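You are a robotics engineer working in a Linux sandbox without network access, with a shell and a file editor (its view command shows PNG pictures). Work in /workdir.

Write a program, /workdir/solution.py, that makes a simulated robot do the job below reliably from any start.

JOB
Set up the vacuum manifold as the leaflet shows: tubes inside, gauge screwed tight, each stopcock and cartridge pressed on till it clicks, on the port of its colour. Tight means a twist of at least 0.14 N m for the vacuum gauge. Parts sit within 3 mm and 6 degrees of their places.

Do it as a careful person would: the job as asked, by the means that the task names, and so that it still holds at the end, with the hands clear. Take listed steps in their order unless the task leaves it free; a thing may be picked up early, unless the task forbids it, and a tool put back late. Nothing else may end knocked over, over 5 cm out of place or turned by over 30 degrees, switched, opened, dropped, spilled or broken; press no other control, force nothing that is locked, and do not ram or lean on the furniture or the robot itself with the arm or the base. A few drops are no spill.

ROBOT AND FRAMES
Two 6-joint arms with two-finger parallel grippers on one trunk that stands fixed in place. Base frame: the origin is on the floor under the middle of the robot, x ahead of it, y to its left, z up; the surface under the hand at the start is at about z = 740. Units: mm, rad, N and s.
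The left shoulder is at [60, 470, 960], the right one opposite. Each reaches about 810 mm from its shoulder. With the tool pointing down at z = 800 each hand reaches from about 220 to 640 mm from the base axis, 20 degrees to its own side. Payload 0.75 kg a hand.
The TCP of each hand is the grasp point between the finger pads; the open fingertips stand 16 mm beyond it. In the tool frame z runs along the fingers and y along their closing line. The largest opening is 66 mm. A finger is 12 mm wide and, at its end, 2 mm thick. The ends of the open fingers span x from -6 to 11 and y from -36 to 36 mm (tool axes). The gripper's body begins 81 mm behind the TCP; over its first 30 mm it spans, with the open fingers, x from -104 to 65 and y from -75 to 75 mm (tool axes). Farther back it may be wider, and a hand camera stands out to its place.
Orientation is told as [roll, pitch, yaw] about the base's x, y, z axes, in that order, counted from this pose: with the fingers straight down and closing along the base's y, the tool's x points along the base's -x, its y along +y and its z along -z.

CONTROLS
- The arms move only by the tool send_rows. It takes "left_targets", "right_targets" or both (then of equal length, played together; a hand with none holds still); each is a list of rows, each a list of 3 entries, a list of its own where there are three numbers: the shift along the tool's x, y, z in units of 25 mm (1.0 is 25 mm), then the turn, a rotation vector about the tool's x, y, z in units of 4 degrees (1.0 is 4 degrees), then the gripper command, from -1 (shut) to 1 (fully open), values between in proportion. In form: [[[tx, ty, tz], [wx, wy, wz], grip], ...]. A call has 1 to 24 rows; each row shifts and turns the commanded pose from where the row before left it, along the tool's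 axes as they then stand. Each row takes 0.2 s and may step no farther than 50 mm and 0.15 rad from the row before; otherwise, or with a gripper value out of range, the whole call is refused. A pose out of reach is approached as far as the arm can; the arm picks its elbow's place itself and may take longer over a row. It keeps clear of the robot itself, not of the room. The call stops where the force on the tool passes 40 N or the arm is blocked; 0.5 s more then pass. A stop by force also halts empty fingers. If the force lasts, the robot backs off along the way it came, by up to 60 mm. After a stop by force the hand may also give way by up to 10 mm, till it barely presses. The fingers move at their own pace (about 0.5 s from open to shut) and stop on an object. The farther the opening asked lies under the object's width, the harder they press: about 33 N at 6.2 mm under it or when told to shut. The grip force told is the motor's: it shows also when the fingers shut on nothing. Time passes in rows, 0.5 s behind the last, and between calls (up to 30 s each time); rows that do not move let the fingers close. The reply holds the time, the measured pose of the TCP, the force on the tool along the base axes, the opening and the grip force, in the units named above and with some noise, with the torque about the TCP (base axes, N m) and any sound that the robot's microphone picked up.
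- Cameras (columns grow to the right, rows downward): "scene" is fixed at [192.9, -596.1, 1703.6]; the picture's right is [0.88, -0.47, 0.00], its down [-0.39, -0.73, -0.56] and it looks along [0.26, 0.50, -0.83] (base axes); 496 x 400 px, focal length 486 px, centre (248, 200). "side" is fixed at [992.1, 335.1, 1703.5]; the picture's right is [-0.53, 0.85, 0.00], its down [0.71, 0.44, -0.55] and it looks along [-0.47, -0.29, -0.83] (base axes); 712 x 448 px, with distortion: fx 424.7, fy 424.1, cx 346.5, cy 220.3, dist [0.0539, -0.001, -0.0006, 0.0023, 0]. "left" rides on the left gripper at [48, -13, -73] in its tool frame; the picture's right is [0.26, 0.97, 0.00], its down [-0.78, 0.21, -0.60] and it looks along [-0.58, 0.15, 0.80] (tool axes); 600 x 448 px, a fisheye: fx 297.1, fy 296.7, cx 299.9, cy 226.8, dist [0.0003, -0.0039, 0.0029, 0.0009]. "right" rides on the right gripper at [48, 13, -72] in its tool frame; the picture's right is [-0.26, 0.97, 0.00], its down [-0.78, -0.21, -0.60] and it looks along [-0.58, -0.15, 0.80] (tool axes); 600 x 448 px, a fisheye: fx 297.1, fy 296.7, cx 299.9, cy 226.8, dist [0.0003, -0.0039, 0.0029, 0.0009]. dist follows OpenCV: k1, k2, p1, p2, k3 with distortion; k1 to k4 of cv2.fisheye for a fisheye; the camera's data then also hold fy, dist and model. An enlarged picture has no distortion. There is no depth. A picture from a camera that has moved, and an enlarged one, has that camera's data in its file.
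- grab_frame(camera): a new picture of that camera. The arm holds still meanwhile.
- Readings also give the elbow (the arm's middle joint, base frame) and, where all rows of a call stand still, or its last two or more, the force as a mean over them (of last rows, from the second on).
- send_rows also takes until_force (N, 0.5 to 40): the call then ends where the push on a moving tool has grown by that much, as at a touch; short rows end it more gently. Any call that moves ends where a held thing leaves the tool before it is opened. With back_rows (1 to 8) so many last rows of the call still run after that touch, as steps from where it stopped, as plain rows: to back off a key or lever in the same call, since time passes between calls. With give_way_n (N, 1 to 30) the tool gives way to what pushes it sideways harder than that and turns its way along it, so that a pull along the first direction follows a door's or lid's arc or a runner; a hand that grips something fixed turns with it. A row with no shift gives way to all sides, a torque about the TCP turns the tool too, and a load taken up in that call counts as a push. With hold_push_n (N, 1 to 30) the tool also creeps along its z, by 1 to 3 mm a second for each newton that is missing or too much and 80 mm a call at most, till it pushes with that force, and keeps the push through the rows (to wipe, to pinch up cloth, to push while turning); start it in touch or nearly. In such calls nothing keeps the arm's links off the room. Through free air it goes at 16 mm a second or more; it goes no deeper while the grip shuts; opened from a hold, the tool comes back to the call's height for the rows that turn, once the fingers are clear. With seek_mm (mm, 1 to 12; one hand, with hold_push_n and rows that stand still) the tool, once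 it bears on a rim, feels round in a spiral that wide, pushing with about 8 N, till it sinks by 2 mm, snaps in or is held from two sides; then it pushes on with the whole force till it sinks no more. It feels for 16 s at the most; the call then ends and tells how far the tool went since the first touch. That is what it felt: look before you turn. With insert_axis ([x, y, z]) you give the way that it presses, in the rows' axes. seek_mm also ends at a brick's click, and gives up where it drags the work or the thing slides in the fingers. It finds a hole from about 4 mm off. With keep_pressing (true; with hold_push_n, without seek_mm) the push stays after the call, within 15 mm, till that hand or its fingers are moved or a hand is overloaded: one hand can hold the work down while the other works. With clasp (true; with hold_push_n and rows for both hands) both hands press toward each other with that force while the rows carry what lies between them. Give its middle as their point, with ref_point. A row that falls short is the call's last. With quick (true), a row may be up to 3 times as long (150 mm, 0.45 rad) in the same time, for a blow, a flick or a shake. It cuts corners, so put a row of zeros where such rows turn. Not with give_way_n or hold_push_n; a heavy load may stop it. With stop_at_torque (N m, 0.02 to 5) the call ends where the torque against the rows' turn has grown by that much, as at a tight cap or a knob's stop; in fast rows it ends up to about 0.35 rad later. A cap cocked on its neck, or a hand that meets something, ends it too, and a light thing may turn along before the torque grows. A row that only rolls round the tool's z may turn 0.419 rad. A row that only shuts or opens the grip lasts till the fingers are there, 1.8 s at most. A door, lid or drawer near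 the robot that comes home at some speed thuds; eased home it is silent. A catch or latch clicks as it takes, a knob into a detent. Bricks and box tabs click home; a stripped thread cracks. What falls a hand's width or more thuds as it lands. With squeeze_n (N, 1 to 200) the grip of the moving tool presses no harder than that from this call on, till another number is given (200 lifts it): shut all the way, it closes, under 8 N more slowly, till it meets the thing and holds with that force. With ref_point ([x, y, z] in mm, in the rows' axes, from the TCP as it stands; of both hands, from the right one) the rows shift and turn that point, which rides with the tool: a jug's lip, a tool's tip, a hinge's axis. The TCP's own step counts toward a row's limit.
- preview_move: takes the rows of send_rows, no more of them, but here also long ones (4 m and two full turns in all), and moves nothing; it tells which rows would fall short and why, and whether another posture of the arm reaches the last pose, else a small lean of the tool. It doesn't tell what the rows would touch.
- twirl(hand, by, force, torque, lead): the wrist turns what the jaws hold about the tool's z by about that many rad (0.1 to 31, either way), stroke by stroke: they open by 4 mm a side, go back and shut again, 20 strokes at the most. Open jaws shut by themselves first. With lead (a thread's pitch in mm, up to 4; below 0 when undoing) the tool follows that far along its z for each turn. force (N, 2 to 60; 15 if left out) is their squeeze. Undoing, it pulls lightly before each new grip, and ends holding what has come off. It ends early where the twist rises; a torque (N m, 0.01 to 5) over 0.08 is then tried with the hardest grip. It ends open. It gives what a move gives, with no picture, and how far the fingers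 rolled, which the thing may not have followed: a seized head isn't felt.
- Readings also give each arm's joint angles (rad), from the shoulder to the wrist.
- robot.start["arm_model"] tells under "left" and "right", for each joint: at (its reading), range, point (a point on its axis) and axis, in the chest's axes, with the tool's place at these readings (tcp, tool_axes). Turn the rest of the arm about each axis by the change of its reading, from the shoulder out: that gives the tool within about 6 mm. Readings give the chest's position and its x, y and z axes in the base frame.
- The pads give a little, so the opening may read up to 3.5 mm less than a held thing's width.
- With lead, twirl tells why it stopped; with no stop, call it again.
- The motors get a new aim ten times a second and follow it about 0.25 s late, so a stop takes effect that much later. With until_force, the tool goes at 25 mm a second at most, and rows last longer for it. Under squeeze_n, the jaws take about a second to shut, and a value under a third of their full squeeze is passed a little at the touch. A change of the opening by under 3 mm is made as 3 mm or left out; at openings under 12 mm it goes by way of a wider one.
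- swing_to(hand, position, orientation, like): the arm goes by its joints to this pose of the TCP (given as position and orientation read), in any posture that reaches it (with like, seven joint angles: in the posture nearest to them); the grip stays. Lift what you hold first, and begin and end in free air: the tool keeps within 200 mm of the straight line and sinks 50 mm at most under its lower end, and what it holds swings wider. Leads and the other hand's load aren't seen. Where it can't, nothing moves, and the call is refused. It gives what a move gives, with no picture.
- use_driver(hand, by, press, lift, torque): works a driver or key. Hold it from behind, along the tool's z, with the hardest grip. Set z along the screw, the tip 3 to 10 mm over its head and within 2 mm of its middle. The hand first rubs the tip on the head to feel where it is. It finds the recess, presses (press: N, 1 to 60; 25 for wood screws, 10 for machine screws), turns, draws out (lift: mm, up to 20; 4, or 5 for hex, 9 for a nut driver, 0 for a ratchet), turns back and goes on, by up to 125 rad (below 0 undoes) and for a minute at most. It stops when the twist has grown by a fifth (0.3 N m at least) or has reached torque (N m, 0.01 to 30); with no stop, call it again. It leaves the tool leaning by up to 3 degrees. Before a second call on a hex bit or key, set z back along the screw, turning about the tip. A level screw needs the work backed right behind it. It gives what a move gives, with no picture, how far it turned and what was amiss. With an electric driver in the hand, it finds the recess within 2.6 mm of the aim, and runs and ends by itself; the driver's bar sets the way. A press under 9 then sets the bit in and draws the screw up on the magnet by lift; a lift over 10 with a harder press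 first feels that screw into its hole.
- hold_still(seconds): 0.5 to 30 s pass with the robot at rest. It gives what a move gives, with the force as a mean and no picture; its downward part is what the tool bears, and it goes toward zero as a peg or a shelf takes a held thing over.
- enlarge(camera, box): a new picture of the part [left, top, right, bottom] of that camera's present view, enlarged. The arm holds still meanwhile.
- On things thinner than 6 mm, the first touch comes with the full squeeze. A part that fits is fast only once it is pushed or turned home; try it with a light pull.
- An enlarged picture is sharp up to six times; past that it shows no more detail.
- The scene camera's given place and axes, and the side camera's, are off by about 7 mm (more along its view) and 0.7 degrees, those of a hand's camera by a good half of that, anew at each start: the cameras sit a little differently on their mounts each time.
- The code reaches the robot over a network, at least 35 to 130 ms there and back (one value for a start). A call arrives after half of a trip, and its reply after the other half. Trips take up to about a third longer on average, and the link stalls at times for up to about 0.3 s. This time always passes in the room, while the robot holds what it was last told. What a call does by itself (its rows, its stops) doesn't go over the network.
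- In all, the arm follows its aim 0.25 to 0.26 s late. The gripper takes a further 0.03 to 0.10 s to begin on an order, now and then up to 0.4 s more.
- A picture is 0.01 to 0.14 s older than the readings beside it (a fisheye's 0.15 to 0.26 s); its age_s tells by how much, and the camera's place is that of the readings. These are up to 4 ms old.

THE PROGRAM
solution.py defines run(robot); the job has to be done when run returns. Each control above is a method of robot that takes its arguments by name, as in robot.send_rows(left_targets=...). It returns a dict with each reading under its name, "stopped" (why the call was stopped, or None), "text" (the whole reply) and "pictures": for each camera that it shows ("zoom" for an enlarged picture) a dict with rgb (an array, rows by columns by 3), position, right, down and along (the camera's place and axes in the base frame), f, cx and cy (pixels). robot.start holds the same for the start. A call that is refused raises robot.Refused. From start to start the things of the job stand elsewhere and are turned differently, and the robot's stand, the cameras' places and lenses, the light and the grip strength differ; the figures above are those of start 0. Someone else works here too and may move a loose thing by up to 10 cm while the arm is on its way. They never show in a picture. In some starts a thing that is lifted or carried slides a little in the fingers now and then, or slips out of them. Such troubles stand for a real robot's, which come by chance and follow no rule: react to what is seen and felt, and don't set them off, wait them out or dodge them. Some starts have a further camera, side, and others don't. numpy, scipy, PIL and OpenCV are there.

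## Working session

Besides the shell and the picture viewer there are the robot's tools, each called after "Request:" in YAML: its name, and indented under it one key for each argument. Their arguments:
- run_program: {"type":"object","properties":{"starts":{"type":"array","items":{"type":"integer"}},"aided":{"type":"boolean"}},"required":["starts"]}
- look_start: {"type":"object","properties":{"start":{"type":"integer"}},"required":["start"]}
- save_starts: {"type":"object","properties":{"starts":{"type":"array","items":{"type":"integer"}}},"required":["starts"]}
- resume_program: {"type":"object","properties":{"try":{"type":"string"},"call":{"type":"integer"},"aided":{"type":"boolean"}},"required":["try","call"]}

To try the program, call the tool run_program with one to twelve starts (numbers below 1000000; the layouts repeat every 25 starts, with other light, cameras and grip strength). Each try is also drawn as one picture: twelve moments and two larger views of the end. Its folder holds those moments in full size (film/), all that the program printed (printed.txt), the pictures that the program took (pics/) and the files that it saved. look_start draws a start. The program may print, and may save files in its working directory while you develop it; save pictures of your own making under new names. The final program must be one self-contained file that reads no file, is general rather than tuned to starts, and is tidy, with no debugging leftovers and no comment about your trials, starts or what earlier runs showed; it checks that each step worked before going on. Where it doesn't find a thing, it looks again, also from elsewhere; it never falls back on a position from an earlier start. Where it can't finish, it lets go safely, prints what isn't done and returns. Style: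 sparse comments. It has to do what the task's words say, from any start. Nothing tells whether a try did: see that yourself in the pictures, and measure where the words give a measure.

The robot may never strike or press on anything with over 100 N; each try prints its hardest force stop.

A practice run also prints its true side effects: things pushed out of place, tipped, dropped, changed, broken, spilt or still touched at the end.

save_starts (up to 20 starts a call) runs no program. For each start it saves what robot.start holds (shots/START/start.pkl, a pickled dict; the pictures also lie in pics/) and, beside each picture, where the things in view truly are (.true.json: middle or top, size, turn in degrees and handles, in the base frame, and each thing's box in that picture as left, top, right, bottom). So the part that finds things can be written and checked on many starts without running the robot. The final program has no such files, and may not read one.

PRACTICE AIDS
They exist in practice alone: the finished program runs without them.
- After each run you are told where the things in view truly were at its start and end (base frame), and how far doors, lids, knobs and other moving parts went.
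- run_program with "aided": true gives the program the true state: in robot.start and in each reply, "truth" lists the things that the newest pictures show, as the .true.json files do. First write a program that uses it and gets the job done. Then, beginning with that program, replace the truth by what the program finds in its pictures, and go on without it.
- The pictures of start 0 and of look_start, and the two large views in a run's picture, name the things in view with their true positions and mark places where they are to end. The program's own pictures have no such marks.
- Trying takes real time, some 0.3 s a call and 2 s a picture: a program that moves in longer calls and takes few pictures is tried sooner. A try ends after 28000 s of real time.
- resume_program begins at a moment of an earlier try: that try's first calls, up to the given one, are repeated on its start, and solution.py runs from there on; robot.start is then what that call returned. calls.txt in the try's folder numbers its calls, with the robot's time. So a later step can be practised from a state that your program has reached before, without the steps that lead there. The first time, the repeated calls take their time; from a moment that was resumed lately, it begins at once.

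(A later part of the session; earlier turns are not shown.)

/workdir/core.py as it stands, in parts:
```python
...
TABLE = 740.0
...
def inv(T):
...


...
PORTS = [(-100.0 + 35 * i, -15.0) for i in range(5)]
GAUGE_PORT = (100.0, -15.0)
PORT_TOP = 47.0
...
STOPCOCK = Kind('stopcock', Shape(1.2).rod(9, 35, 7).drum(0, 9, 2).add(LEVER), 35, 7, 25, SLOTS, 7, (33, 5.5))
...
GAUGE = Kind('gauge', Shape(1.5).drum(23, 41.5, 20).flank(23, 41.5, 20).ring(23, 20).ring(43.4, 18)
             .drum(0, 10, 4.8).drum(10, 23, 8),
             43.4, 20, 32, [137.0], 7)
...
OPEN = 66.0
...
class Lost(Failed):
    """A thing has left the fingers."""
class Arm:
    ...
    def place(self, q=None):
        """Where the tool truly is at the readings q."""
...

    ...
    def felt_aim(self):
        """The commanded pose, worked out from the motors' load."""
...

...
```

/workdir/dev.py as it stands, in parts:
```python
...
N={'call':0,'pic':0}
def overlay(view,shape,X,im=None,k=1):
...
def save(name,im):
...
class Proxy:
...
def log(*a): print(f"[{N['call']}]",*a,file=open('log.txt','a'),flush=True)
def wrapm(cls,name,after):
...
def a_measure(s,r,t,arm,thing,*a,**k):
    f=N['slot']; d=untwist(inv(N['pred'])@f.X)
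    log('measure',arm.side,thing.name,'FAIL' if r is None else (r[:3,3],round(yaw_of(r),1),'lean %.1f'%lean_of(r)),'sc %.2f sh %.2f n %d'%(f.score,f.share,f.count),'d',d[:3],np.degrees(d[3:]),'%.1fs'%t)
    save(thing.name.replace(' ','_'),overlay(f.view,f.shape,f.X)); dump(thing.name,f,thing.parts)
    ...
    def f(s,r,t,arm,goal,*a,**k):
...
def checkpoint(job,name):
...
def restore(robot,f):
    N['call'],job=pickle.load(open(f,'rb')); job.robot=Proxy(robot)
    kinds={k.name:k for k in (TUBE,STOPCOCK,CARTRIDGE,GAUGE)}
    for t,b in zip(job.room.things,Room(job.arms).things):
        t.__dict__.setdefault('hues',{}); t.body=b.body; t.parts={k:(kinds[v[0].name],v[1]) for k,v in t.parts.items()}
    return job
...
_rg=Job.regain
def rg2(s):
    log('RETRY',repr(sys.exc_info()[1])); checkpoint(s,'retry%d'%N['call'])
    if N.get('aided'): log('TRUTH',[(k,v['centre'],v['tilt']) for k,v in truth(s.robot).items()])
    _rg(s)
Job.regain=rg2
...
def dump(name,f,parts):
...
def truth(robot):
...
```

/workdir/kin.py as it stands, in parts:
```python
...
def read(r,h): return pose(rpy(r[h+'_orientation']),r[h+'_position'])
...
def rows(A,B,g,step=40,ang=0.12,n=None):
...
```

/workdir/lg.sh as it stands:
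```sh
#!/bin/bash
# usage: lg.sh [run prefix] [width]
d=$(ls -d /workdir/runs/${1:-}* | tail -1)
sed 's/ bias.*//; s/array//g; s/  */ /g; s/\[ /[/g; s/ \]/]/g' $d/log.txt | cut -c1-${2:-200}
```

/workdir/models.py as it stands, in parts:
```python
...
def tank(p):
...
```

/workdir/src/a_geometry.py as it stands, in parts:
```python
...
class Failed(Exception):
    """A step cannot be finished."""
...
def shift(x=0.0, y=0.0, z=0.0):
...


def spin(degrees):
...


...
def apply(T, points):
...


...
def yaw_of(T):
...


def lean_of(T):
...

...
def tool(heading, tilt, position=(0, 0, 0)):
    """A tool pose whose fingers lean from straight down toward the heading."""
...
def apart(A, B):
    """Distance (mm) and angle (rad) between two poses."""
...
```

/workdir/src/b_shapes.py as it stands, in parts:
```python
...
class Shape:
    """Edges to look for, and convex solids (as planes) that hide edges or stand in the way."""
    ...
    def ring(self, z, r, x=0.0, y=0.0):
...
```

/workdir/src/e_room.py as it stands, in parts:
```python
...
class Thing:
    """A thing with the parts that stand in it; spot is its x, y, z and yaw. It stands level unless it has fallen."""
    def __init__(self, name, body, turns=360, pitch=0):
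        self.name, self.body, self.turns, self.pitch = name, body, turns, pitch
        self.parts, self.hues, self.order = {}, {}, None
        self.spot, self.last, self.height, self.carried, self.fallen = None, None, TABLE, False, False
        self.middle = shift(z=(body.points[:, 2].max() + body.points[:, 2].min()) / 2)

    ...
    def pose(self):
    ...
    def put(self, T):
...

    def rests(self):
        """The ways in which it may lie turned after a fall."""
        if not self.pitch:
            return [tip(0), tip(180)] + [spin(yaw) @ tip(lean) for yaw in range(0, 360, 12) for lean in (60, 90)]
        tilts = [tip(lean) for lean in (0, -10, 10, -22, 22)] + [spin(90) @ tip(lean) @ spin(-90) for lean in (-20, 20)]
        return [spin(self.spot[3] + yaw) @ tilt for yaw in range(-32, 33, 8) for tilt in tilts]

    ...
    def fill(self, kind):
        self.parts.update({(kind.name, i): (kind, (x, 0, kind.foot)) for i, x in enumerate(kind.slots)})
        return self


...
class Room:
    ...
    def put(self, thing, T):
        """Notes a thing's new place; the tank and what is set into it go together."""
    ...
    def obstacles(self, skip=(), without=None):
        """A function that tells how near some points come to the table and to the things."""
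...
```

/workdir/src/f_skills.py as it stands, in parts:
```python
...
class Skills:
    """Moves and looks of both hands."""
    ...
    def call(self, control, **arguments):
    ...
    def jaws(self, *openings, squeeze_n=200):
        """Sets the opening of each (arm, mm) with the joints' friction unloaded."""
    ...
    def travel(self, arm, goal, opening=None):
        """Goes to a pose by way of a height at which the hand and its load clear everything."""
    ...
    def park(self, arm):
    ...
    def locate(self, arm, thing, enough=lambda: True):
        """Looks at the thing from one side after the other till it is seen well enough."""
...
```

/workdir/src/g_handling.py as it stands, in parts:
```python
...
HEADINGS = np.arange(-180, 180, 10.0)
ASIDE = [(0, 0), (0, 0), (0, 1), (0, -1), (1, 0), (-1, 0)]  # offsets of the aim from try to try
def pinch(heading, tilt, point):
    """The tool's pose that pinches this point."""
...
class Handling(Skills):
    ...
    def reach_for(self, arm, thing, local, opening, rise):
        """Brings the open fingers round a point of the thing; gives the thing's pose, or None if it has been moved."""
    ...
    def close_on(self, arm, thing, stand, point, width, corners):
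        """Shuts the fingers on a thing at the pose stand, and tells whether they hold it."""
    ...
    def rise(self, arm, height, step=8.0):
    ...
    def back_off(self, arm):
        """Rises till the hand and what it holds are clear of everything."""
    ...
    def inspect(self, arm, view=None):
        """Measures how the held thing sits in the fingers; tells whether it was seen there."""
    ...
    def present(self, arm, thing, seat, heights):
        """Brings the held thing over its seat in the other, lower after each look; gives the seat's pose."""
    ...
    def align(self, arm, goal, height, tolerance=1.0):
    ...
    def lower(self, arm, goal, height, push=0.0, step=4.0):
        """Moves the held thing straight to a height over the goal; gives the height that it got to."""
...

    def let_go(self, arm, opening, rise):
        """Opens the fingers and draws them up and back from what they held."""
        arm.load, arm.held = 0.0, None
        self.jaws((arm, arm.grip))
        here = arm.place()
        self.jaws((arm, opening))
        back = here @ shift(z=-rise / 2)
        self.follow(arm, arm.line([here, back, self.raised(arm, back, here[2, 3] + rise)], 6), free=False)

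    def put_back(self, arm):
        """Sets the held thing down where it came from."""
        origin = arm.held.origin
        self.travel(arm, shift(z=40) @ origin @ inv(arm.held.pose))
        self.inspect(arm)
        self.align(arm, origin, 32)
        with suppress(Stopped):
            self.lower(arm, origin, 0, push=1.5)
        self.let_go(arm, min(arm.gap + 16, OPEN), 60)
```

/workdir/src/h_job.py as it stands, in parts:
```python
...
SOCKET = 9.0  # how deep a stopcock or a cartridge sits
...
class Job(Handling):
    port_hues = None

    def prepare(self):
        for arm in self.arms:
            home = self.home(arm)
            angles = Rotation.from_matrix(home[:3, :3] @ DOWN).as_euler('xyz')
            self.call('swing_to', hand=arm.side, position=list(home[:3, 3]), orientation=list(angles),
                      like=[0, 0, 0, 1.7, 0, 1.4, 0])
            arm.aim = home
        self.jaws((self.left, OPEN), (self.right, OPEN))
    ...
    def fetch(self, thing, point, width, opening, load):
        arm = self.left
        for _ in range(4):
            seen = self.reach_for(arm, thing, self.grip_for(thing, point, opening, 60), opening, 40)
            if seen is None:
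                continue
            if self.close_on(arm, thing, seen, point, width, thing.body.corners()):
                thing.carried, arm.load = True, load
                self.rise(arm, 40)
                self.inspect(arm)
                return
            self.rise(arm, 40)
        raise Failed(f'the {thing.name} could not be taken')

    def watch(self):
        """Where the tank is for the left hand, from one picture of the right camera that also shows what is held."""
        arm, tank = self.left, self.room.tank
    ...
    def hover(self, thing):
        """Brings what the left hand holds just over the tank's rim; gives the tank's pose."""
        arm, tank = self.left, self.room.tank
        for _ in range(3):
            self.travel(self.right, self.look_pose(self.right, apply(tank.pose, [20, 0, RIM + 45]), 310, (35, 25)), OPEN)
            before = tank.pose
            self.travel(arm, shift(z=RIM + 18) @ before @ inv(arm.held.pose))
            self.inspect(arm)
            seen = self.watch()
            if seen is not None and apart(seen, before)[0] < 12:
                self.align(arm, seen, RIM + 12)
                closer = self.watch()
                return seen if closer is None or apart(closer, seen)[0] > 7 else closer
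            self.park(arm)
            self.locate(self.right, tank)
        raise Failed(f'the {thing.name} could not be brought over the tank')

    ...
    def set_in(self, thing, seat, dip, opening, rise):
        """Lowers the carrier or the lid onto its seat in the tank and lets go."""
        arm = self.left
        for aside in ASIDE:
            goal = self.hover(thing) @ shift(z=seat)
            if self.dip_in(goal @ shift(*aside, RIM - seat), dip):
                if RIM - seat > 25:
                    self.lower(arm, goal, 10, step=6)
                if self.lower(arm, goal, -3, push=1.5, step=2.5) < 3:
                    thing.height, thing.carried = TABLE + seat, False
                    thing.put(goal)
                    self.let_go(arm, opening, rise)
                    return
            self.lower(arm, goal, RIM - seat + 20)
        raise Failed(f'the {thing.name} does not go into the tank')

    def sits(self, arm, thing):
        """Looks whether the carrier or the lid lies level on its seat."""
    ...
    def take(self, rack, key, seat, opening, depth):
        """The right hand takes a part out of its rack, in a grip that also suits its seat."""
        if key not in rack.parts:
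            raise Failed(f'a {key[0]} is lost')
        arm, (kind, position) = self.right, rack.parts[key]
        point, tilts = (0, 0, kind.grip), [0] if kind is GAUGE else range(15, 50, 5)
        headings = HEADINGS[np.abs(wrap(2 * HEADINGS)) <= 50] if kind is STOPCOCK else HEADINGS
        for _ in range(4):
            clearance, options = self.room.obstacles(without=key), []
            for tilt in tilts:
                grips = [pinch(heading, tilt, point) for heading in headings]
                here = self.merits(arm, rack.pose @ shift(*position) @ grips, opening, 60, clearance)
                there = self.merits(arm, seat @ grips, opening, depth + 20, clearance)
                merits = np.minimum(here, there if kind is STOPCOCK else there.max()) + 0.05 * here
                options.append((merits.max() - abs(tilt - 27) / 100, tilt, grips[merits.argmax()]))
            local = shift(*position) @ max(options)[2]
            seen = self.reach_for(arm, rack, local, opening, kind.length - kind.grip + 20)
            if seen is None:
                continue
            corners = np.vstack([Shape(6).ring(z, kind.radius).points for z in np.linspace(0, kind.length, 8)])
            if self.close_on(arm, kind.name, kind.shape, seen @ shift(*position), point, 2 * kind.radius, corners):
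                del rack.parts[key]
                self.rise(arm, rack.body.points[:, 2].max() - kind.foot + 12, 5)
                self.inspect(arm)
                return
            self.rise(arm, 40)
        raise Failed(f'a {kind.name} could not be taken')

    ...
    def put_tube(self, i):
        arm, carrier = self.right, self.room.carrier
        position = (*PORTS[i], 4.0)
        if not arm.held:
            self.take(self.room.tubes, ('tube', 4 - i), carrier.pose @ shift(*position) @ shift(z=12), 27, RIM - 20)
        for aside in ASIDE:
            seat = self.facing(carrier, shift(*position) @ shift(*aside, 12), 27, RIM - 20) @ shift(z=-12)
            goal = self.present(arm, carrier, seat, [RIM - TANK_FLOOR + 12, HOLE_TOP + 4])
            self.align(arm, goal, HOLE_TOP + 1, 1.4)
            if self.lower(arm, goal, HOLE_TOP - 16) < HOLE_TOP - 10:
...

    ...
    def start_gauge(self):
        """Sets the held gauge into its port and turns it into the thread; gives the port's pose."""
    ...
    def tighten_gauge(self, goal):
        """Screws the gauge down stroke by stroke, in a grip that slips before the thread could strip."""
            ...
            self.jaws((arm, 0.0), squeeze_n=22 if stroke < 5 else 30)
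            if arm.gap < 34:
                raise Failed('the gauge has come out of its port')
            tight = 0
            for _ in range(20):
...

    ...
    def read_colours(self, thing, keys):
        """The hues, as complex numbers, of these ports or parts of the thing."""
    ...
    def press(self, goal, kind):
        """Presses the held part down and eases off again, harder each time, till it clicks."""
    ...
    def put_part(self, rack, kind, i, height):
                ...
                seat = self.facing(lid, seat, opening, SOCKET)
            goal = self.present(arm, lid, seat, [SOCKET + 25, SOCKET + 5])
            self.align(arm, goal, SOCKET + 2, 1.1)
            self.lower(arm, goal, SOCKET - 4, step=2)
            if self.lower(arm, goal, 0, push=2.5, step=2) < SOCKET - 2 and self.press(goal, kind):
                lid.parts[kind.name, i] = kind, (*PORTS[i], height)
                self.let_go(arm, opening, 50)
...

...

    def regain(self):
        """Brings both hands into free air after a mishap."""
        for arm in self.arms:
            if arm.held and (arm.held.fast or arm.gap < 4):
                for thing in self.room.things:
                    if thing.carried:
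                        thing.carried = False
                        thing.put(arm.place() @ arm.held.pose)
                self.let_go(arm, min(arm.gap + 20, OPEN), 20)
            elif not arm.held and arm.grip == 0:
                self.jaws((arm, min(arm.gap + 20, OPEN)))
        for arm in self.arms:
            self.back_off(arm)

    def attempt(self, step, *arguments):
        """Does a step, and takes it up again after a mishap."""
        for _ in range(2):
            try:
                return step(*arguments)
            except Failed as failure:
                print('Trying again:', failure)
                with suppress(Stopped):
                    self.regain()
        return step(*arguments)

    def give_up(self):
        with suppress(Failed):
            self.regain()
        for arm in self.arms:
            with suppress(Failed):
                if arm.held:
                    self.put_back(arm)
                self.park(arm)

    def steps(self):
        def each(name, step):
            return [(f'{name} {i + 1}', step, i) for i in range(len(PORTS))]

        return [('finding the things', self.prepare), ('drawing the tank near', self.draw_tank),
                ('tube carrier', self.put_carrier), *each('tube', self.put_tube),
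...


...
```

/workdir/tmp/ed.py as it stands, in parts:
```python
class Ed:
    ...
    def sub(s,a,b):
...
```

```bash
cd /workdir && PYTHONPATH=tmp python3 - <<'E'
from ed import Ed
e=Ed('src/e_room.py')
e.sub("self.parts, self.hues, self.order = {}, {}, None","self.parts, self.slots, self.hues, self.order = {}, {}, {}, None")
e.sub('''        self.parts.update({(kind.name, i): (kind, (x, 0, kind.foot)) for i, x in enumerate(kind.slots)})
''','''        self.slots.update({(kind.name, i): (kind, (x, 0, kind.foot)) for i, x in enumerate(kind.slots)})
        self.parts = dict(self.slots)
''')
e.sub('''    def rests(self):''','''    def stand(self, T, height):
        self.height, self.carried, self.fallen = height, False, False
        self.put(T)

    def drop(self, T):
        self.height, self.carried, self.fallen = TABLE, False, True
        self.put(T)

    def rests(self):''')
e=Ed('src/g_handling.py')
e.sub('''    def let_go(self''','''    def insert(self, arm, thing, seat, depth):
        """Leads the held part into a hole of this depth; gives the seat's pose and how far over it the part has stopped."""
        goal = self.present(arm, thing, seat, [depth + 25, depth + 5])
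        self.align(arm, goal, depth + 2, 1.1)
        self.lower(arm, goal, depth - 4, step=2)
        return goal, self.lower(arm, goal, 0, push=2.5, step=2)

    def let_go(self''')
s=open('src/g_handling.py').read()
s=s[:s.index("    def put_back(self")]+'''    def set_down(self, arm, goal):
        thing = arm.held.thing
        self.travel(arm, shift(z=40) @ goal @ inv(arm.held.pose))
        self.inspect(arm)
        self.align(arm, goal, 32)
        with suppress(Stopped):
            self.lower(arm, goal, -1, push=1.5)
        thing.drop(goal)
        self.let_go(arm, min(arm.gap + 16, OPEN), 60)

    def landings(self, part, kind, grip, tilt):
        """Poses of a part on the table near its place, as the tool sets it down at this tilt."""
        spots = sorted(itertools.product(range(300, 561, 40), range(-460, -139, 40)),
                       key=lambda spot: np.linalg.norm(spot - part.spot[:2]))
        for spot, heading in itertools.product(spots, range(-180, 180, 30)):
            T = pinch(heading, tilt, (*spot, TABLE)) @ inv(grip)
            yield shift(z=TABLE - apply(T, kind.corners)[:, 2].min()) @ T

    def righting(self, part, kind, slot, opening):
        """A grip on a fallen part, the pose to set it down in, and whether that is its slot or just a step toward it."""
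        arm, clearance = self.right, self.room.obstacles(skip=[part])

        def merits(poses):
            return self.merits(arm, poses, opening, 45, clearance)

        options = []
        for tilt in range(-175, 181, 5):
            grips = np.array([pinch(heading, tilt, kind.point) for heading in HEADINGS])
            slopes = (part.pose @ grips)[:, 2]
            usable = (slopes[:, 2] < -0.62) & (slopes[:, 0] < 0.72) & (np.abs(slopes[:, 1]) < 0.15)
            options += sorted(zip(merits(part.pose @ grips[usable]), HEADINGS[usable], itertools.repeat(tilt)))[-1:]
        for lean, (merit, heading, tilt) in itertools.product((0, 90, 180), sorted(options, reverse=True)):
            grip, rest = pinch(heading, tilt, kind.point), tilt - np.sign(tilt) * lean
            if merit < 0.1 or not -45 <= rest <= 50:
                continue
            if lean == 0:
                goals = slot @ np.array([spin(yaw) for yaw in ([0] if kind is STOPCOCK else HEADINGS)])
                there = merits(goals @ grip)
                if there.max() > 0.1:
                    return grip, goals[there.argmax()], True
                continue
            later = np.array([pinch(heading + yaw, way * (lean - 45), kind.point) for yaw in (0, 180) for way in (1, -1)])
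            for goal in self.landings(part, kind, grip, rest):
                if (merits([goal @ grip])[0] > 0.3 and clearance(apply(goal, kind.corners), table=False) > 30
                        and merits(goal @ later).max() > 0.5):
                    return grip, goal, False
        raise Failed(f'the fallen {kind.name} is out of reach')

    def stand_up(self, rack, key):
        """Finds a part that has fallen and stands it in its rack again, by way of the table if it must be turned over."""
        arm, part, (kind, position) = self.right, self.room.part, rack.slots[key]
        opening = 2 * kind.radius + 16
        for _ in range(8):
            off = inv(rack.pose @ shift(*position)) @ self.locate(arm, part)
            if np.linalg.norm(off[:3, 3]) < 7 and lean_of(off) < 10:
                break
            grip, goal, upright = self.righting(part, kind, rack.pose @ shift(*position), opening)
            seen = self.reach_for(arm, part, grip, opening, 40)
            if seen is None or not self.close_on(arm, part, seen, kind.point, 2 * kind.radius, kind.corners):
                self.back_off(arm)
                continue
            part.carried = True
            self.rise(arm, 35)
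            self.inspect(arm)
            if not upright:
                self.set_down(arm, goal)
            elif self.slot_in(rack, inv(rack.pose) @ goal, opening):
                break
        else:
            raise Failed(f'the fallen {kind.name} cannot be stood up')
        rack.parts[key], self.room.part = (kind, position), None

    def slot_in(self, rack, seat, opening):
        arm, depth = self.right, rack.body.points[:, 2].max() - seat[2, 3]
        for aside in ASIDE:
            if self.insert(arm, rack, seat @ shift(*aside), depth)[1] < 4:
                self.let_go(arm, opening, 50)
                return True
            self.rise(arm, depth + 15)
        self.set_down(arm, arm.held.origin)
        return False


'''
open('src/g_handling.py','w').write(s)
e=Ed('src/h_job.py')
e.sub("    port_hues = None\n","    port_hues = gauge_port = None\n")
e.sub('''                    thing.height, thing.carried = TABLE + seat, False
                    thing.put(goal)
''','''                    thing.stand(goal, TABLE + seat)
''')
e.sub('''        for _ in range(3):
            if not self.left.held:
                self.fetch(thing, point, width, opening, load)
            self.set_in(thing, seat, dip, opening - 2, rise)
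            if self.sits(self.left, thing):
                self.park(self.left)
                return
''','''        arm = self.left
        for _ in range(3):
            if thing.fallen and not arm.held:
                self.park(self.right)
                far, angle = apart(self.locate(arm, thing), shift(z=seat) @ self.room.tank.pose)
                if far < 9 and angle < 0.04:
                    thing.stand(thing.pose, TABLE + seat)
                    if self.sits(arm, thing):
                        return self.park(arm)
            if not arm.held:
                self.fetch(thing, point, width, opening, load)
            self.set_in(thing, seat, dip, opening - 2, rise)
            if self.sits(arm, thing):
                return self.park(arm)
''')
e.sub('''            raise Failed(f'a {key[0]} is lost')
        arm, (kind, position) = self.right, rack.parts[key]
        point, tilts = (0, 0, kind.grip), [0] if kind is GAUGE else range(15, 50, 5)
''','''            self.stand_up(rack, key)
        arm, (kind, position) = self.right, rack.parts[key]
        part, tilts = Thing(kind.name, kind.shape), [0] if kind is GAUGE else range(15, 50, 5)
''')
e.sub("grips = [pinch(heading, tilt, point) for heading in headings]","grips = [pinch(heading, tilt, kind.point) for heading in headings]")
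e.sub('''            corners = np.vstack([Shape(6).ring(z, kind.radius).points for z in np.linspace(0, kind.length, 8)])
            if self.close_on(arm, kind.name, kind.shape, seen @ shift(*position), point, 2 * kind.radius, corners):
                del rack.parts[key]
''','''            if self.close_on(arm, part, seen @ shift(*position), kind.point, 2 * kind.radius, kind.corners):
                del rack.parts[key]
                self.room.part, part.carried = part, True
''')
e.sub('''            if arm.gap < 34:
                raise Failed('the gauge has come''','''            if arm.gap < 34:
                arm.held.lost = True
                raise Lost('the gauge has come''')
e.sub('''        if not arm.held:
            self.port_hues = self.read_colours(lid, range(len(PORTS)))
            self.take(self.room.cocks, ('gauge', 0), lid.pose @ shift(*GAUGE_PORT, PORT_TOP), 56, 20)
        self.tighten_gauge(self.start_gauge())
''','''        if self.port_hues is None:
            self.port_hues = self.read_colours(lid, range(len(PORTS)))
        if not arm.held:
            self.take(self.room.cocks, ('gauge', 0), lid.pose @ shift(*GAUGE_PORT, PORT_TOP), 56, 20)
        if not arm.held.fast:
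            self.gauge_port = self.start_gauge()
        self.tighten_gauge(self.gauge_port)
''')
e.sub('''            goal = self.present(arm, lid, seat, [SOCKET + 25, SOCKET + 5])
            self.align(arm, goal, SOCKET + 2, 1.1)
            self.lower(arm, goal, SOCKET - 4, step=2)
            if self.lower(arm, goal, 0, push=2.5, step=2) < SOCKET - 2 and self.press(goal, kind):
''','''            goal, short = self.insert(arm, lid, seat, SOCKET)
            if short < SOCKET - 2 and self.press(goal, kind):
''')
s=open('src/h_job.py').read()
a=s.index("    def regain(self)"); b=s.index("    def steps(self)")
s=s[:a]+'''    def regain(self):
        """Brings the hands into free air after a mishap, and notes what has fallen."""
        for arm in self.arms:
            held = arm.held
            if held and (held.lost or not held.thing.carried):
                if held.thing.carried:
                    held.thing.drop(held.last)
                self.let_go(arm, min(arm.gap + 20, OPEN), 20)
            elif not held and arm.grip == 0:
                self.jaws((arm, min(arm.gap + 20, OPEN)))
        for arm in self.arms:
            if not (arm.held and arm.held.fast):
                self.back_off(arm)
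        if self.right.held and self.right.held.thing.fallen:
            self.set_down(self.right, self.right.held.origin)

    def attempt(self, step, *arguments):
        """Does a step, and takes it up again after a mishap."""
        for _ in range(4):
            try:
                return step(*arguments)
            except Failed as failure:
                print('Trying again:', failure)
                with suppress(Failed):
                    self.regain()
        return step(*arguments)

    def give_up(self):
        with suppress(Failed):
            self.regain()
        for arm in self.arms:
            with suppress(Failed):
                if arm.held and arm.held.fast:
                    self.let_go(arm, OPEN, 50)
                elif arm.held:
                    self.set_down(arm, arm.held.origin)
                self.park(arm)

'''+s[b:]
open('src/h_job.py','w').write(s)
E
./build.sh; cat >> dev.py <<'E'

# ---- practice drops: opens the fingers on purpose to exercise the recovery
DROPS={}
_s3=Skills.send
def s3(s,rows,**k):
    for a in rows:
        plan=DROPS.get(a.held.name) if a.held and a.grip==0 and a.held.thing.carried and not a.held.fast and not (a.held.thing.fallen and not N.get('again')) else None
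        if plan:
            if plan[0]<len(rows[a]) and len(rows)==1:
                n=max(plan.pop(0),1); r=rows[a][:n]; g=2*min(a.gap+8,66)/66-1
                for i in range(0,n,22): s.call('send_rows',**{a.side+'_targets':r[i:i+22]+([[[0,0,0],[0,0,0],g]]*2 if i+22>=n else [])})
                s.call('send_rows',**{a.side+'_targets':[[[0,0,0],[0,0,0],g]]*3+[[[0,0,0],[0,0,0],-1]]*(4 if a.gap<0 else 0)})
                a.aim=a.felt_aim(); a.held.last=a.place()@a.held.pose; a.held.lost=True; a.grip=min(a.gap,66)
                log('DROP',a.held.name,a.held.last[:3,3]); raise Lost('test drop')
            plan[0]-=len(rows[a])
    _s3(s,rows,**k)
Skills.send=s3
def pinfo(thing,T): return '%s lean %.0f yaw %.0f'%((T@thing.middle)[:3,3],lean_of(T),yaw_of(T))
def a_fitfallen(s,r,t,arm,view,thing,places):
    log('fit_fallen',thing.name,len(places),pinfo(thing,view.camera@r[0].X) if r else None,' '.join('%.2f/%d/%.0f'%(f.score,f.count,lean_of(view.camera@f.X)) for f in r[:5]),'%.1fs'%t)
    if r: save('fallen%d'%len(places),overlay(view,thing.body,r[0].X))
    os.makedirs('pk',exist_ok=True); b=view.blockers; pickle.dump((view,thing,places,s.room.tank.pose),open(f"pk/{N['call']:03d}_fallen.pkl",'wb'))
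wrapm(Skills,'fit_fallen',a_fitfallen)
wrapm(Handling,'righting',lambda s,r,t,part,*a:log('righting','tool lean %.0f -> %.0f'%(180-lean_of(part.pose@r[0]),180-lean_of(r[1]@r[0])),pinfo(part,r[1]),r[2],'%.1fs'%t))
E
python3 - <<'E'
s=open('/workdir/dev.py').read()
s=s.replace("""    f=N['slot']; d=untwist""","""    f=N['last'] if thing.fallen else N['slot']; d=untwist""")
s=s.replace("""    if N.get('aided'): log('TRUTH',[(k,v['centre'],v['tilt']) for k,v in truth(s.robot).items()])
    _rg(s)""","""    names=[a.held.name for a in s.arms if a.held]; _rg(s)
    if N.get('aided'): log('TRUTH',[(k[:18],v['centre'],v['tilt'],v['yaw']) for k,v in truth(s.robot).items() if any(n in k for n in names+['tank'])])""")
s=s.replace("t.parts={k:(kinds[v[0].name],v[1]) for k,v in t.parts.items()}","t.parts,t.slots=[{k:(kinds[v[0].name],v[1]) for k,v in p.items()} for p in (t.parts,t.slots)]")
open('/workdir/dev.py','w').write(s)
E
cat > solution.py <<'E'
import sys; sys.path.insert(0,'/workdir')
from dev import *
def run(robot):
    job=Job(Proxy(robot)); N['aided']='truth' in robot.start
    rng=np.random.default_rng(int(abs(robot.start['left_position'][1])*10))
    job.prepare(); arm=job.right; room=job.room; checkpoint(job,'prepare')
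    for n in range(3):
        DROPS['gauge']=[int(rng.integers(8,24))]
        def step():
            job.take(room.cocks,('gauge',0),shift(420,-100,880),56,20)
            if DROPS['gauge']: job.travel(arm,shift(400,-120,930)@inv(arm.held.pose)@np.eye(4) if 0 else tool(0,0,(400,-120,960)))
            job.set_down(arm,arm.held.origin); room.part=None; room.cocks.parts['gauge',0]=room.cocks.slots['gauge',0]
        log('=====',n)
        try: job.attempt(step); print('ok',N['call'])
        except Exception: log(traceback.format_exc()); print('AT',n,N['call'],traceback.format_exc()[-150:]); break
E
python3 -c "import dev"
```

```text
(no output)
```

Request:
run_program:
  starts: [28,55,56,57]
  aided: true

```text
start 28: the program ran to its end; ended at 370 s after 230 calls; force stops 0; side effects: none; picture: runs/032_start28/film.png
truly, at the start (base frame, mm): manifold tank middle [525.0, 33.0, 793.0], turned -71.0 degrees; tube carrier middle [401.0, 353.0, 786.0], turned -109.0 degrees; manifold lid middle [626.0, 368.0, 763.0], turned -92.0 degrees; collection tube middle [674.0, -257.0, 787.0], turned -95.0 degrees; collection tube middle [670.0, -297.0, 787.0], turned -95.0 degrees; collection tube middle [666.0, -337.0, 787.0], turned -95.0 degrees; collection tube middle [663.0, -376.0, 787.0], turned -95.0 degrees; collection tube middle [659.0, -416.0, 787.0], turned -95.0 degrees; red stopcock middle [341.0, -257.0, 764.0], turned -58.0 degrees; red cartridge middle [567.0, -380.0, 782.0], turned -89.0 degrees; yellow stopcock middle [383.0, -325.0, 764.0], turned -58.0 degrees; yellow cartridge middle [566.0, -260.0, 782.0], turned -89.0 degrees; green stopcock middle [299.0, -189.0, 764.0], turned -58.0 degrees; green cartridge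 middle [568.0, -420.0, 782.0], turned -89.0 degrees; blue stopcock middle [320.0, -223.0, 764.0], turned -58.0 degrees; blue cartridge middle [567.0, -340.0, 782.0], turned -89.0 degrees
truly, at the end (base frame, mm): manifold tank middle [525.0, 33.0, 793.0], turned -71.0 degrees; tube carrier middle [401.0, 353.0, 786.0], turned -109.0 degrees; manifold lid middle [626.0, 368.0, 763.0], turned -92.0 degrees; collection tube middle [674.0, -257.0, 787.0], turned -95.0 degrees; collection tube middle [670.0, -297.0, 787.0], turned -95.0 degrees; collection tube middle [666.0, -337.0, 787.0], turned -95.0 degrees; collection tube middle [663.0, -376.0, 787.0], turned -95.0 degrees; collection tube middle [659.0, -416.0, 787.0], turned -95.0 degrees; red stopcock middle [341.0, -257.0, 764.0], turned -58.0 degrees; red cartridge middle [567.0, -380.0, 782.0], turned -89.0 degrees; yellow stopcock middle [383.0, -325.0, 764.0], turned -58.0 degrees; yellow cartridge middle [566.0, -260.0, 782.0], turned -89.0 degrees; green stopcock middle [299.0, -189.0, 764.0], turned -58.0 degrees; green cartridge middle [568.0, -420.0, 782.0], turned -89.0 degrees; blue stopcock middle [320.0, -223.0, 764.0], turned -58.0 degrees; blue cartridge middle [567.0, -340.0, 782.0], turned -89.0 degrees
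Trying again: a gauge could not be taken
Trying again: a gauge could not be taken
Trying again: a gauge could not be taken
Trying again: a gauge could not be taken
AT 0 230 ^^^^^^^^^
  File "/workdir/core.py", line 1638, in take
    raise Failed(f'a {kind.name} could not be taken')
core.Failed: a gauge could not be taken

start 55: the program ran to its end; ended at 1919 s after 805 calls; force stops 0; side effects: none; picture: runs/032_start55/film.png
truly, at the start (base frame, mm): manifold tank middle [485.0, 64.0, 793.0], turned -88.0 degrees; tube carrier middle [430.0, 339.0, 786.0], turned -67.0 degrees; manifold lid middle [627.0, 363.0, 763.0], turned -91.0 degrees; collection tube middle [687.0, -268.0, 787.0], turned -107.0 degrees; collection tube middle [675.0, -306.0, 787.0], turned -107.0 degrees; collection tube middle [663.0, -344.0, 787.0], turned -107.0 degrees; collection tube middle [651.0, -382.0, 787.0], turned -107.0 degrees; collection tube middle [640.0, -420.0, 787.0], turned -107.0 degrees; red stopcock middle [426.0, -266.0, 764.0], turned -111.0 degrees; red cartridge middle [548.0, -380.0, 782.0], turned -93.0 degrees; yellow stopcock middle [397.0, -341.0, 764.0], turned -111.0 degrees; yellow cartridge middle [554.0, -260.0, 782.0], turned -93.0 degrees; green stopcock middle [455.0, -191.0, 764.0], turned -111.0 degrees; green cartridge middle [546.0, -420.0, 782.0], turned -93.0 degrees; blue stopcock middle [440.0, -229.0, 764.0], turned -111.0 degrees; blue cartridge middle [550.0, -340.0, 782.0], turned -93.0 degrees
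truly, at the end (base frame, mm): manifold tank middle [485.0, 64.0, 793.0], turned -88.0 degrees; tube carrier middle [430.0, 339.0, 786.0], turned -67.0 degrees; manifold lid middle [627.0, 363.0, 763.0], turned -91.0 degrees; collection tube middle [687.0, -268.0, 787.0], turned -107.0 degrees; collection tube middle [675.0, -306.0, 787.0], turned -107.0 degrees; collection tube middle [663.0, -344.0, 787.0], turned -107.0 degrees; collection tube middle [651.0, -382.0, 787.0], turned -107.0 degrees; collection tube middle [640.0, -420.0, 787.0], turned -107.0 degrees; red stopcock middle [425.0, -266.0, 764.0], turned -111.0 degrees; red cartridge middle [548.0, -380.0, 782.0], turned -93.0 degrees; yellow stopcock middle [396.0, -340.0, 764.0], turned -111.0 degrees; yellow cartridge middle [554.0, -260.0, 782.0], turned -93.0 degrees; green cartridge middle [546.0, -420.0, 782.0], turned -93.0 degrees; blue stopcock middle [440.0, -229.0, 764.0], turned -111.0 degrees; blue cartridge middle [550.0, -340.0, 782.0], turned -93.0 degrees; purple stopcock middle [411.0, -303.0, 764.0], turned -111.0 degrees
Trying again: test drop
ok 479
Trying again: test drop
ok 552
Trying again: a gauge could not be taken
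Trying again: a gauge could not be taken
Trying again: a gauge could not be taken
Trying again: a gauge could not be taken
AT 2 805 ^^^^^^^^^
  File "/workdir/core.py", line 1638, in take
    raise Failed(f'a {kind.name} could not be taken')
core.Failed: a gauge could not be taken

start 56: the program ran to its end; ended at 1188 s after 563 calls; force stops 0; side effects: none; picture: runs/032_start56/film.png
truly, at the start (base frame, mm): manifold tank middle [513.0, 50.0, 793.0], turned -95.0 degrees; tube carrier middle [493.0, 382.0, 786.0], turned -92.0 degrees; manifold lid middle [626.0, 377.0, 763.0], turned -92.0 degrees; collection tube middle [632.0, -212.0, 787.0], turned -84.0 degrees; collection tube middle [636.0, -252.0, 787.0], turned -84.0 degrees; collection tube middle [640.0, -292.0, 787.0], turned -84.0 degrees; collection tube middle [644.0, -332.0, 787.0], turned -84.0 degrees; collection tube middle [648.0, -371.0, 787.0], turned -84.0 degrees; red stopcock middle [367.0, -256.0, 764.0], turned -109.0 degrees; red cartridge middle [562.0, -323.0, 782.0], turned -87.0 degrees; yellow stopcock middle [340.0, -332.0, 764.0], turned -109.0 degrees; yellow cartridge middle [557.0, -203.0, 782.0], turned -87.0 degrees; green stopcock middle [393.0, -181.0, 764.0], turned -109.0 degrees; green cartridge middle [564.0, -363.0, 782.0], turned -87.0 degrees; blue stopcock middle [380.0, -218.0, 764.0], turned -109.0 degrees; blue cartridge middle [560.0, -283.0, 782.0], turned -87.0 degrees
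truly, at the end (base frame, mm): manifold tank middle [513.0, 50.0, 793.0], turned -95.0 degrees; tube carrier middle [493.0, 382.0, 786.0], turned -92.0 degrees; manifold lid middle [626.0, 377.0, 763.0], turned -92.0 degrees; collection tube middle [632.0, -212.0, 787.0], turned -84.0 degrees; collection tube middle [636.0, -252.0, 787.0], turned -84.0 degrees; collection tube middle [640.0, -292.0, 787.0], turned -84.0 degrees; collection tube middle [644.0, -332.0, 787.0], turned -84.0 degrees; collection tube middle [648.0, -371.0, 787.0], turned -84.0 degrees; red stopcock middle [366.0, -257.0, 764.0], turned -110.0 degrees; red cartridge middle [562.0, -323.0, 782.0], turned -87.0 degrees; yellow stopcock middle [340.0, -333.0, 764.0], turned -110.0 degrees; yellow cartridge middle [557.0, -203.0, 782.0], turned -87.0 degrees; green stopcock middle [393.0, -182.0, 764.0], turned -110.0 degrees; green cartridge middle [564.0, -363.0, 782.0], turned -87.0 degrees; blue stopcock middle [379.0, -220.0, 764.0], turned -110.0 degrees; blue cartridge middle [560.0, -283.0, 782.0], turned -87.0 degrees
Trying again: test drop
Trying again: the fallen gauge cannot be stood up
Trying again: the fallen gauge cannot be stood up
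Trying again: the gauge is not found after its fall
AT 0 563 e.py", line 1132, in find_fallen
    raise Failed(f'the {thing.name} is not found after its fall')
core.Failed: the gauge is not found after its fall

start 57: the program ran to its end; ended at 466 s after 240 calls; force stops 0; side effects: none; picture: runs/032_start57/film.png
truly, at the start (base frame, mm): manifold tank middle [456.0, 4.0, 793.0], turned -95.0 degrees; tube carrier middle [379.0, 297.0, 786.0], turned -68.0 degrees; manifold lid middle [635.0, 360.0, 763.0], turned -90.0 degrees; collection tube middle [650.0, -185.0, 787.0], turned -88.0 degrees; collection tube middle [651.0, -225.0, 787.0], turned -88.0 degrees; collection tube middle [653.0, -265.0, 787.0], turned -88.0 degrees; collection tube middle [654.0, -305.0, 787.0], turned -88.0 degrees; collection tube middle [655.0, -345.0, 787.0], turned -88.0 degrees; red stopcock middle [374.0, -249.0, 764.0], turned -64.0 degrees; red cartridge middle [562.0, -377.0, 782.0], turned -95.0 degrees; yellow stopcock middle [409.0, -321.0, 764.0], turned -64.0 degrees; yellow cartridge middle [574.0, -258.0, 782.0], turned -95.0 degrees; green stopcock middle [338.0, -178.0, 764.0], turned -64.0 degrees; green cartridge middle [559.0, -417.0, 782.0], turned -95.0 degrees; blue stopcock middle [356.0, -213.0, 764.0], turned -64.0 degrees; blue cartridge middle [566.0, -337.0, 782.0], turned -95.0 degrees
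truly, at the end (base frame, mm): manifold tank middle [456.0, 4.0, 793.0], turned -95.0 degrees; tube carrier middle [379.0, 297.0, 786.0], turned -68.0 degrees; manifold lid middle [635.0, 360.0, 763.0], turned -90.0 degrees; collection tube middle [650.0, -185.0, 787.0], turned -88.0 degrees; collection tube middle [651.0, -225.0, 787.0], turned -88.0 degrees; collection tube middle [653.0, -265.0, 787.0], turned -88.0 degrees; collection tube middle [654.0, -305.0, 787.0], turned -88.0 degrees; collection tube middle [655.0, -345.0, 787.0], turned -88.0 degrees; red stopcock middle [374.0, -249.0, 764.0], turned -63.0 degrees; red cartridge middle [562.0, -377.0, 782.0], turned -95.0 degrees; yellow stopcock middle [410.0, -320.0, 764.0], turned -63.0 degrees; yellow cartridge middle [574.0, -258.0, 782.0], turned -95.0 degrees; green stopcock middle [338.0, -177.0, 764.0], turned -63.0 degrees; green cartridge middle [559.0, -417.0, 782.0], turned -95.0 degrees; blue stopcock middle [356.0, -213.0, 764.0], turned -63.0 degrees; blue cartridge middle [566.0, -337.0, 782.0], turned -95.0 degrees
Trying again: test drop
ok 160
Trying again: test drop
ok 199
Trying again: test drop
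ok 240
```

```bash
cd /workdir && ./lg.sh 032_start28 190 | sed -n '/checkpoint prepare/,$p' | head -16; echo; ./lg.sh 032_start56 190 | sed -n '/DROP/,$p' | grep -v -E "slide|jaws" | head -48
```

```text
[36] checkpoint prepare
[36] ===== 0
[37] travel right [274.2 -134.4 822.9] miss [-0.7 -0.4 -1.1] 0.3 deg gap 66.1 str 404 q5 0.90
[38] measure right stopcock rack (([343.7, -252.7, 740.5]), 122.3, 'lean 0.2') sc 0.72 sh 0.91 n 364 d [3. 3. -0.2] [-0.3 0.1 -0.2] 1.3s
[39] slide right [270.4 -136.8 818.7] miss [0.8 0.3 0.9] 0.4 deg gap 56.0 str 401 q5 0.89
[40] slide right [270.4 -136.8 791.3] miss [-0.3 -0.2 -1.1] 0.2 deg gap 56.0 str 398 q5 0.81
[41] measure right stopcock rack (([344.1, -253.2, 740.2]), 122.2, 'lean 0.3') sc 0.72 sh 0.78 n 360 d [-0.2 -0.2 -0.3] [-0.4 0.2 -0.2] 1.1s
[42] slide right [270.8 -137.3 790.8] miss [-0.9 -0.6 -1.1] 0.2 deg gap 56.0 str 397 q5 0.81
[43] slide right [270.8 -137.3 790.8] miss [-0.4 -1.9 -0.7] 0.5 deg gap 56.0 str 397 q5 0.81
[44] slide right [270.8 -137.3 790.8] miss [-0.3 -1.1 -0.4] 0.4 deg gap 56.0 str 397 q5 0.81
[45] slide right [270.8 -137.3 790.8] miss [0. -0.5 -0.1] 0.2 deg gap 56.0 str 397 q5 0.81
[46] jaws [('right', 0.0, 0.0, 18.3, ([270.8, -138. , 790.6]))]
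[47] jaws [('right', 52, 52.1, 0.1, ([270.8, -138.2, 790.6]))]
[48] slide right [270.8 -138.2 830.6] miss [-0.9 -1.2 0.1] 0.4 deg gap 52.1 str 402 q5 0.92
[49] travel right [270.6 -137.4 822.8] miss [0.1 -1. 1.] 0.5 deg gap 66.1 str 402 q5 0.91
[50] measure right stopcock rack (([343.6, -253.8, 740.4]), 122.3, 'lean 0.2') sc 0.73 sh 0.93 n 362 d [-0.4 0.5 0.1] [-0.1 0.2 -0.1] 1.1s

[45] DROP gauge [322.7 -386.8 780.5]
[45] RETRY Lost('test drop')
[45] checkpoint retry45
[54] TRUTH [('manifold tank', [513.0, 50.0, 793.0], 0, -95.0)]
[55] travel right [276.9 -381.7 967.7] miss [-1.1 -2.2 -0.5] 0.4 deg gap 65.5 str 314 q5 1.27
[56] fit_fallen gauge 49 [419. -337.4 758.5] lean 178 yaw 180 0.82/73/178 0.77/46/50 0.73/49/58 0.73/48/58 0.67/49/79 6.2s
[57] fit_fallen gauge 1 [415.2 -338.7 758.5] lean 179 yaw 180 0.76/211/179 0.62/133/3 0.41/86/63 0.40/85/63 0.39/82/65 1.6s
[57] righting tool lean 1 -> 0 [420. -460. 761.3] lean 180 yaw 160 False 1.3s
[58] travel right [415.2 -338.6 800.6] miss [-1.7 -2.3 -0.9] 0.3 deg gap 65.5 str 387 q5 0.82
[59] measure right gauge FAIL sc 0.01 sh 1.00 n 4 d [-0. -0.1 0.4] [0.6 0.3 0.] 0.5s
[60] travel right [369. -333.8 967.7] miss [-0.9 0.7 -0.2] 0.6 deg gap 65.5 str 397 q5 1.28
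[61] fit_fallen gauge 49 [468.5 -331.9 758.3] lean 179 yaw 180 0.81/81/179 0.75/48/53 0.73/48/61 0.73/48/61 0.70/49/61 6.3s
[62] fit_fallen gauge 1 [465.5 -332.9 757.8] lean 179 yaw 180 0.82/226/179 0.54/116/4 0.47/100/60 0.46/96/60 0.41/87/61 1.6s
[64] travel right [419.3 -328. 967.7] miss [-0.6 0.5 -0.9] 0.2 deg gap 65.5 str 440 q5 1.31
[65] fit_fallen gauge 49 [468.4 -331.7 758.8] lean 179 yaw 180 0.78/82/179 0.75/45/11 0.68/50/58 0.65/51/59 0.60/47/58 5.5s
[66] fit_fallen gauge 1 [466.5 -331.7 759.6] lean 179 yaw 180 0.88/236/179 0.38/76/7 0.34/78/57 0.34/78/58 0.31/69/57 1.6s
[66] righting tool lean 1 -> 0 [420. -460. 761.3] lean 180 yaw 160 False 1.5s
[67] travel right [466.5 -331.7 801.7] miss [2.8 0. -1.1] 0.4 deg gap 65.5 str 435 q5 0.91
[68] measure right gauge (([468.4, -331. , 781.9]), 180.0, 'lean 179.6') sc 0.75 sh 1.00 n 193 d [-1.7 0.8 -0.1] [0.2 -0.3 -0.] 0.5s
[71] measure right gauge (([468.5, -330.9, 782.6]), 180.0, 'lean 179.5') sc 0.70 sh 1.00 n 169 d [-0.1 0.1 -0.7] [-0.1 0.1 -0.] 0.5s
[78] inspect gauge True sc 0.77 sh 0.94 n 178 pinch [-1.3 -0.1 11.4] tip d [0.4 -0.1 -0.] rot [-0.1 0. 0.] lean 178.9 gap 38.4 0.4s
[79] travel right [418.8 -460. 802.8] miss [-0.8 -1.4 0.3] 0.3 deg gap 38.2 str 364 q5 0.78
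[80] inspect gauge True sc 0.75 sh 0.92 n 173 pinch [-1.1 -0.1 15.] tip d [0.1 -0.1 3.6] rot [-0.1 0. -0.] lean 179.7 gap 38.2 0.4s
[82] lower to -1 push 1.5 got [-0.2 -0.7 0.4] [0. -0.1 -0.3] F [2.6 0.1 2.3] gap 38.2
[86] travel right [373.9 -455.1 967.7] miss [-1.8 0.2 1.] 0.4 deg gap 65.9 str 378 q5 1.27
[87] fit_fallen gauge 49 [419.3 -461.6 760.2] lean 179 yaw -180 0.75/77/179 0.71/41/12 0.56/36/81 0.51/32/81 0.51/28/6 6.1s
[88] fit_fallen gauge 1 [417.1 -462.3 758.3] lean 179 yaw 180 0.89/239/179 0.38/76/7 0.35/74/45 0.32/72/59 0.31/68/62 1.5s
[88] righting tool lean 1 -> 0 [420. -460. 761.3] lean 180 yaw 180 False 0.5s
[89] travel right [417.1 -462.3 800.4] miss [2.9 -2.5 0.5] 0.7 deg gap 65.9 str 365 q5 0.77
[90] measure right gauge FAIL sc 0.33 sh 1.00 n 94 d [-3.6 1.8 4.4] [0.4 0.3 -0.] 0.6s
[91] travel right [371. -457.4 967.7] miss [0.1 -0.3 -1.8] 0.5 deg gap 65.9 str 375 q5 1.26
[92] fit_fallen gauge 49 [419.2 -461.4 759.8] lean 179 yaw 180 0.75/77/179 0.75/48/13 0.58/37/82 0.55/40/92 0.53/39/92 6.5s
[93] fit_fallen gauge 1 [416.8 -461.8 758.2] lean 179 yaw 180 0.89/238/179 0.41/83/6 0.33/77/60 0.31/70/56 0.30/66/61 1.6s
[94] travel right [416.9 -461.8 800.3] miss [0.3 -0.5 1.3] 0.2 deg gap 65.9 str 365 q5 0.78
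[97] measure right gauge FAIL sc 0.32 sh 0.98 n 83 d [-1.4 1.8 -6.] [-0.1 -1. -0.] 0.6s
[102] inspect gauge True sc 0.71 sh 0.93 n 168 pinch [-3.5 -0.1 9.7] tip d [-2.4 0. -2.6] rot [0.1 -0.6 -0.] lean 179.3 gap 38.2 0.4s
[103] travel right [416.6 -460. 801.2] miss [-2.1 0.2 -3.4] 0.8 deg gap 38.2 str 363 q5 0.78
[104] inspect gauge True sc 0.69 sh 0.93 n 166 pinch [-3.5 -0.1 9.7] tip d [-0.1 0. -0.1] rot [0.1 0.2 0.] lean 179.1 gap 38.2 0.4s
[106] lower to -1 push 1.5 got [-0. 0.4 -0.8] [0.1 -0.4 -0.3] F [2.6 -0.2 1.4] gap 38.2
[110] travel right [373.9 -455.1 967.7] miss [-0.6 -1.2 -1.1] 0.4 deg gap 65.9 str 378 q5 1.26
[111] fit_fallen gauge 49 [419.6 -460.4 760.3] lean 180 yaw 180 0.78/84/180 0.71/47/12 0.56/35/7 0.54/34/81 0.48/31/91 5.7s
[112] fit_fallen gauge 1 [417.6 -460.4 758.2] lean 179 yaw 180 0.89/240/179 0.39/78/6 0.35/81/61 0.33/77/60 0.31/72/59 1.4s
[112] righting tool lean 1 -> 0 [420. -460. 761.3] lean 180 yaw 180 False 0.5s
[113] travel right [417.6 -460.4 800.3] miss [-1.7 -0.7 0.8] 0.5 deg gap 65.9 str 365 q5 0.76
[114] measure right gauge FAIL sc 0.28 sh 1.00 n 83 d [0.6 0.5 -6.7] [0.8 -0.8 -0.] 0.5s
[115] travel right [371.4 -455.5 967.7] miss [1.2 0.7 0.9] 0.4 deg gap 65.9 str 376 q5 1.27
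[116] fit_fallen gauge 49 [420.2 -459.9 760.4] lean 180 yaw -180 0.77/79/180 0.77/44/10 0.54/34/81 0.51/33/93 0.51/28/6 5.7s
[117] fit_fallen gauge 1 [418.2 -460.3 758.8] lean 179 yaw 180 0.87/232/179 0.36/70/7 0.34/78/57 0.31/71/57 0.30/75/59 1.5s
```

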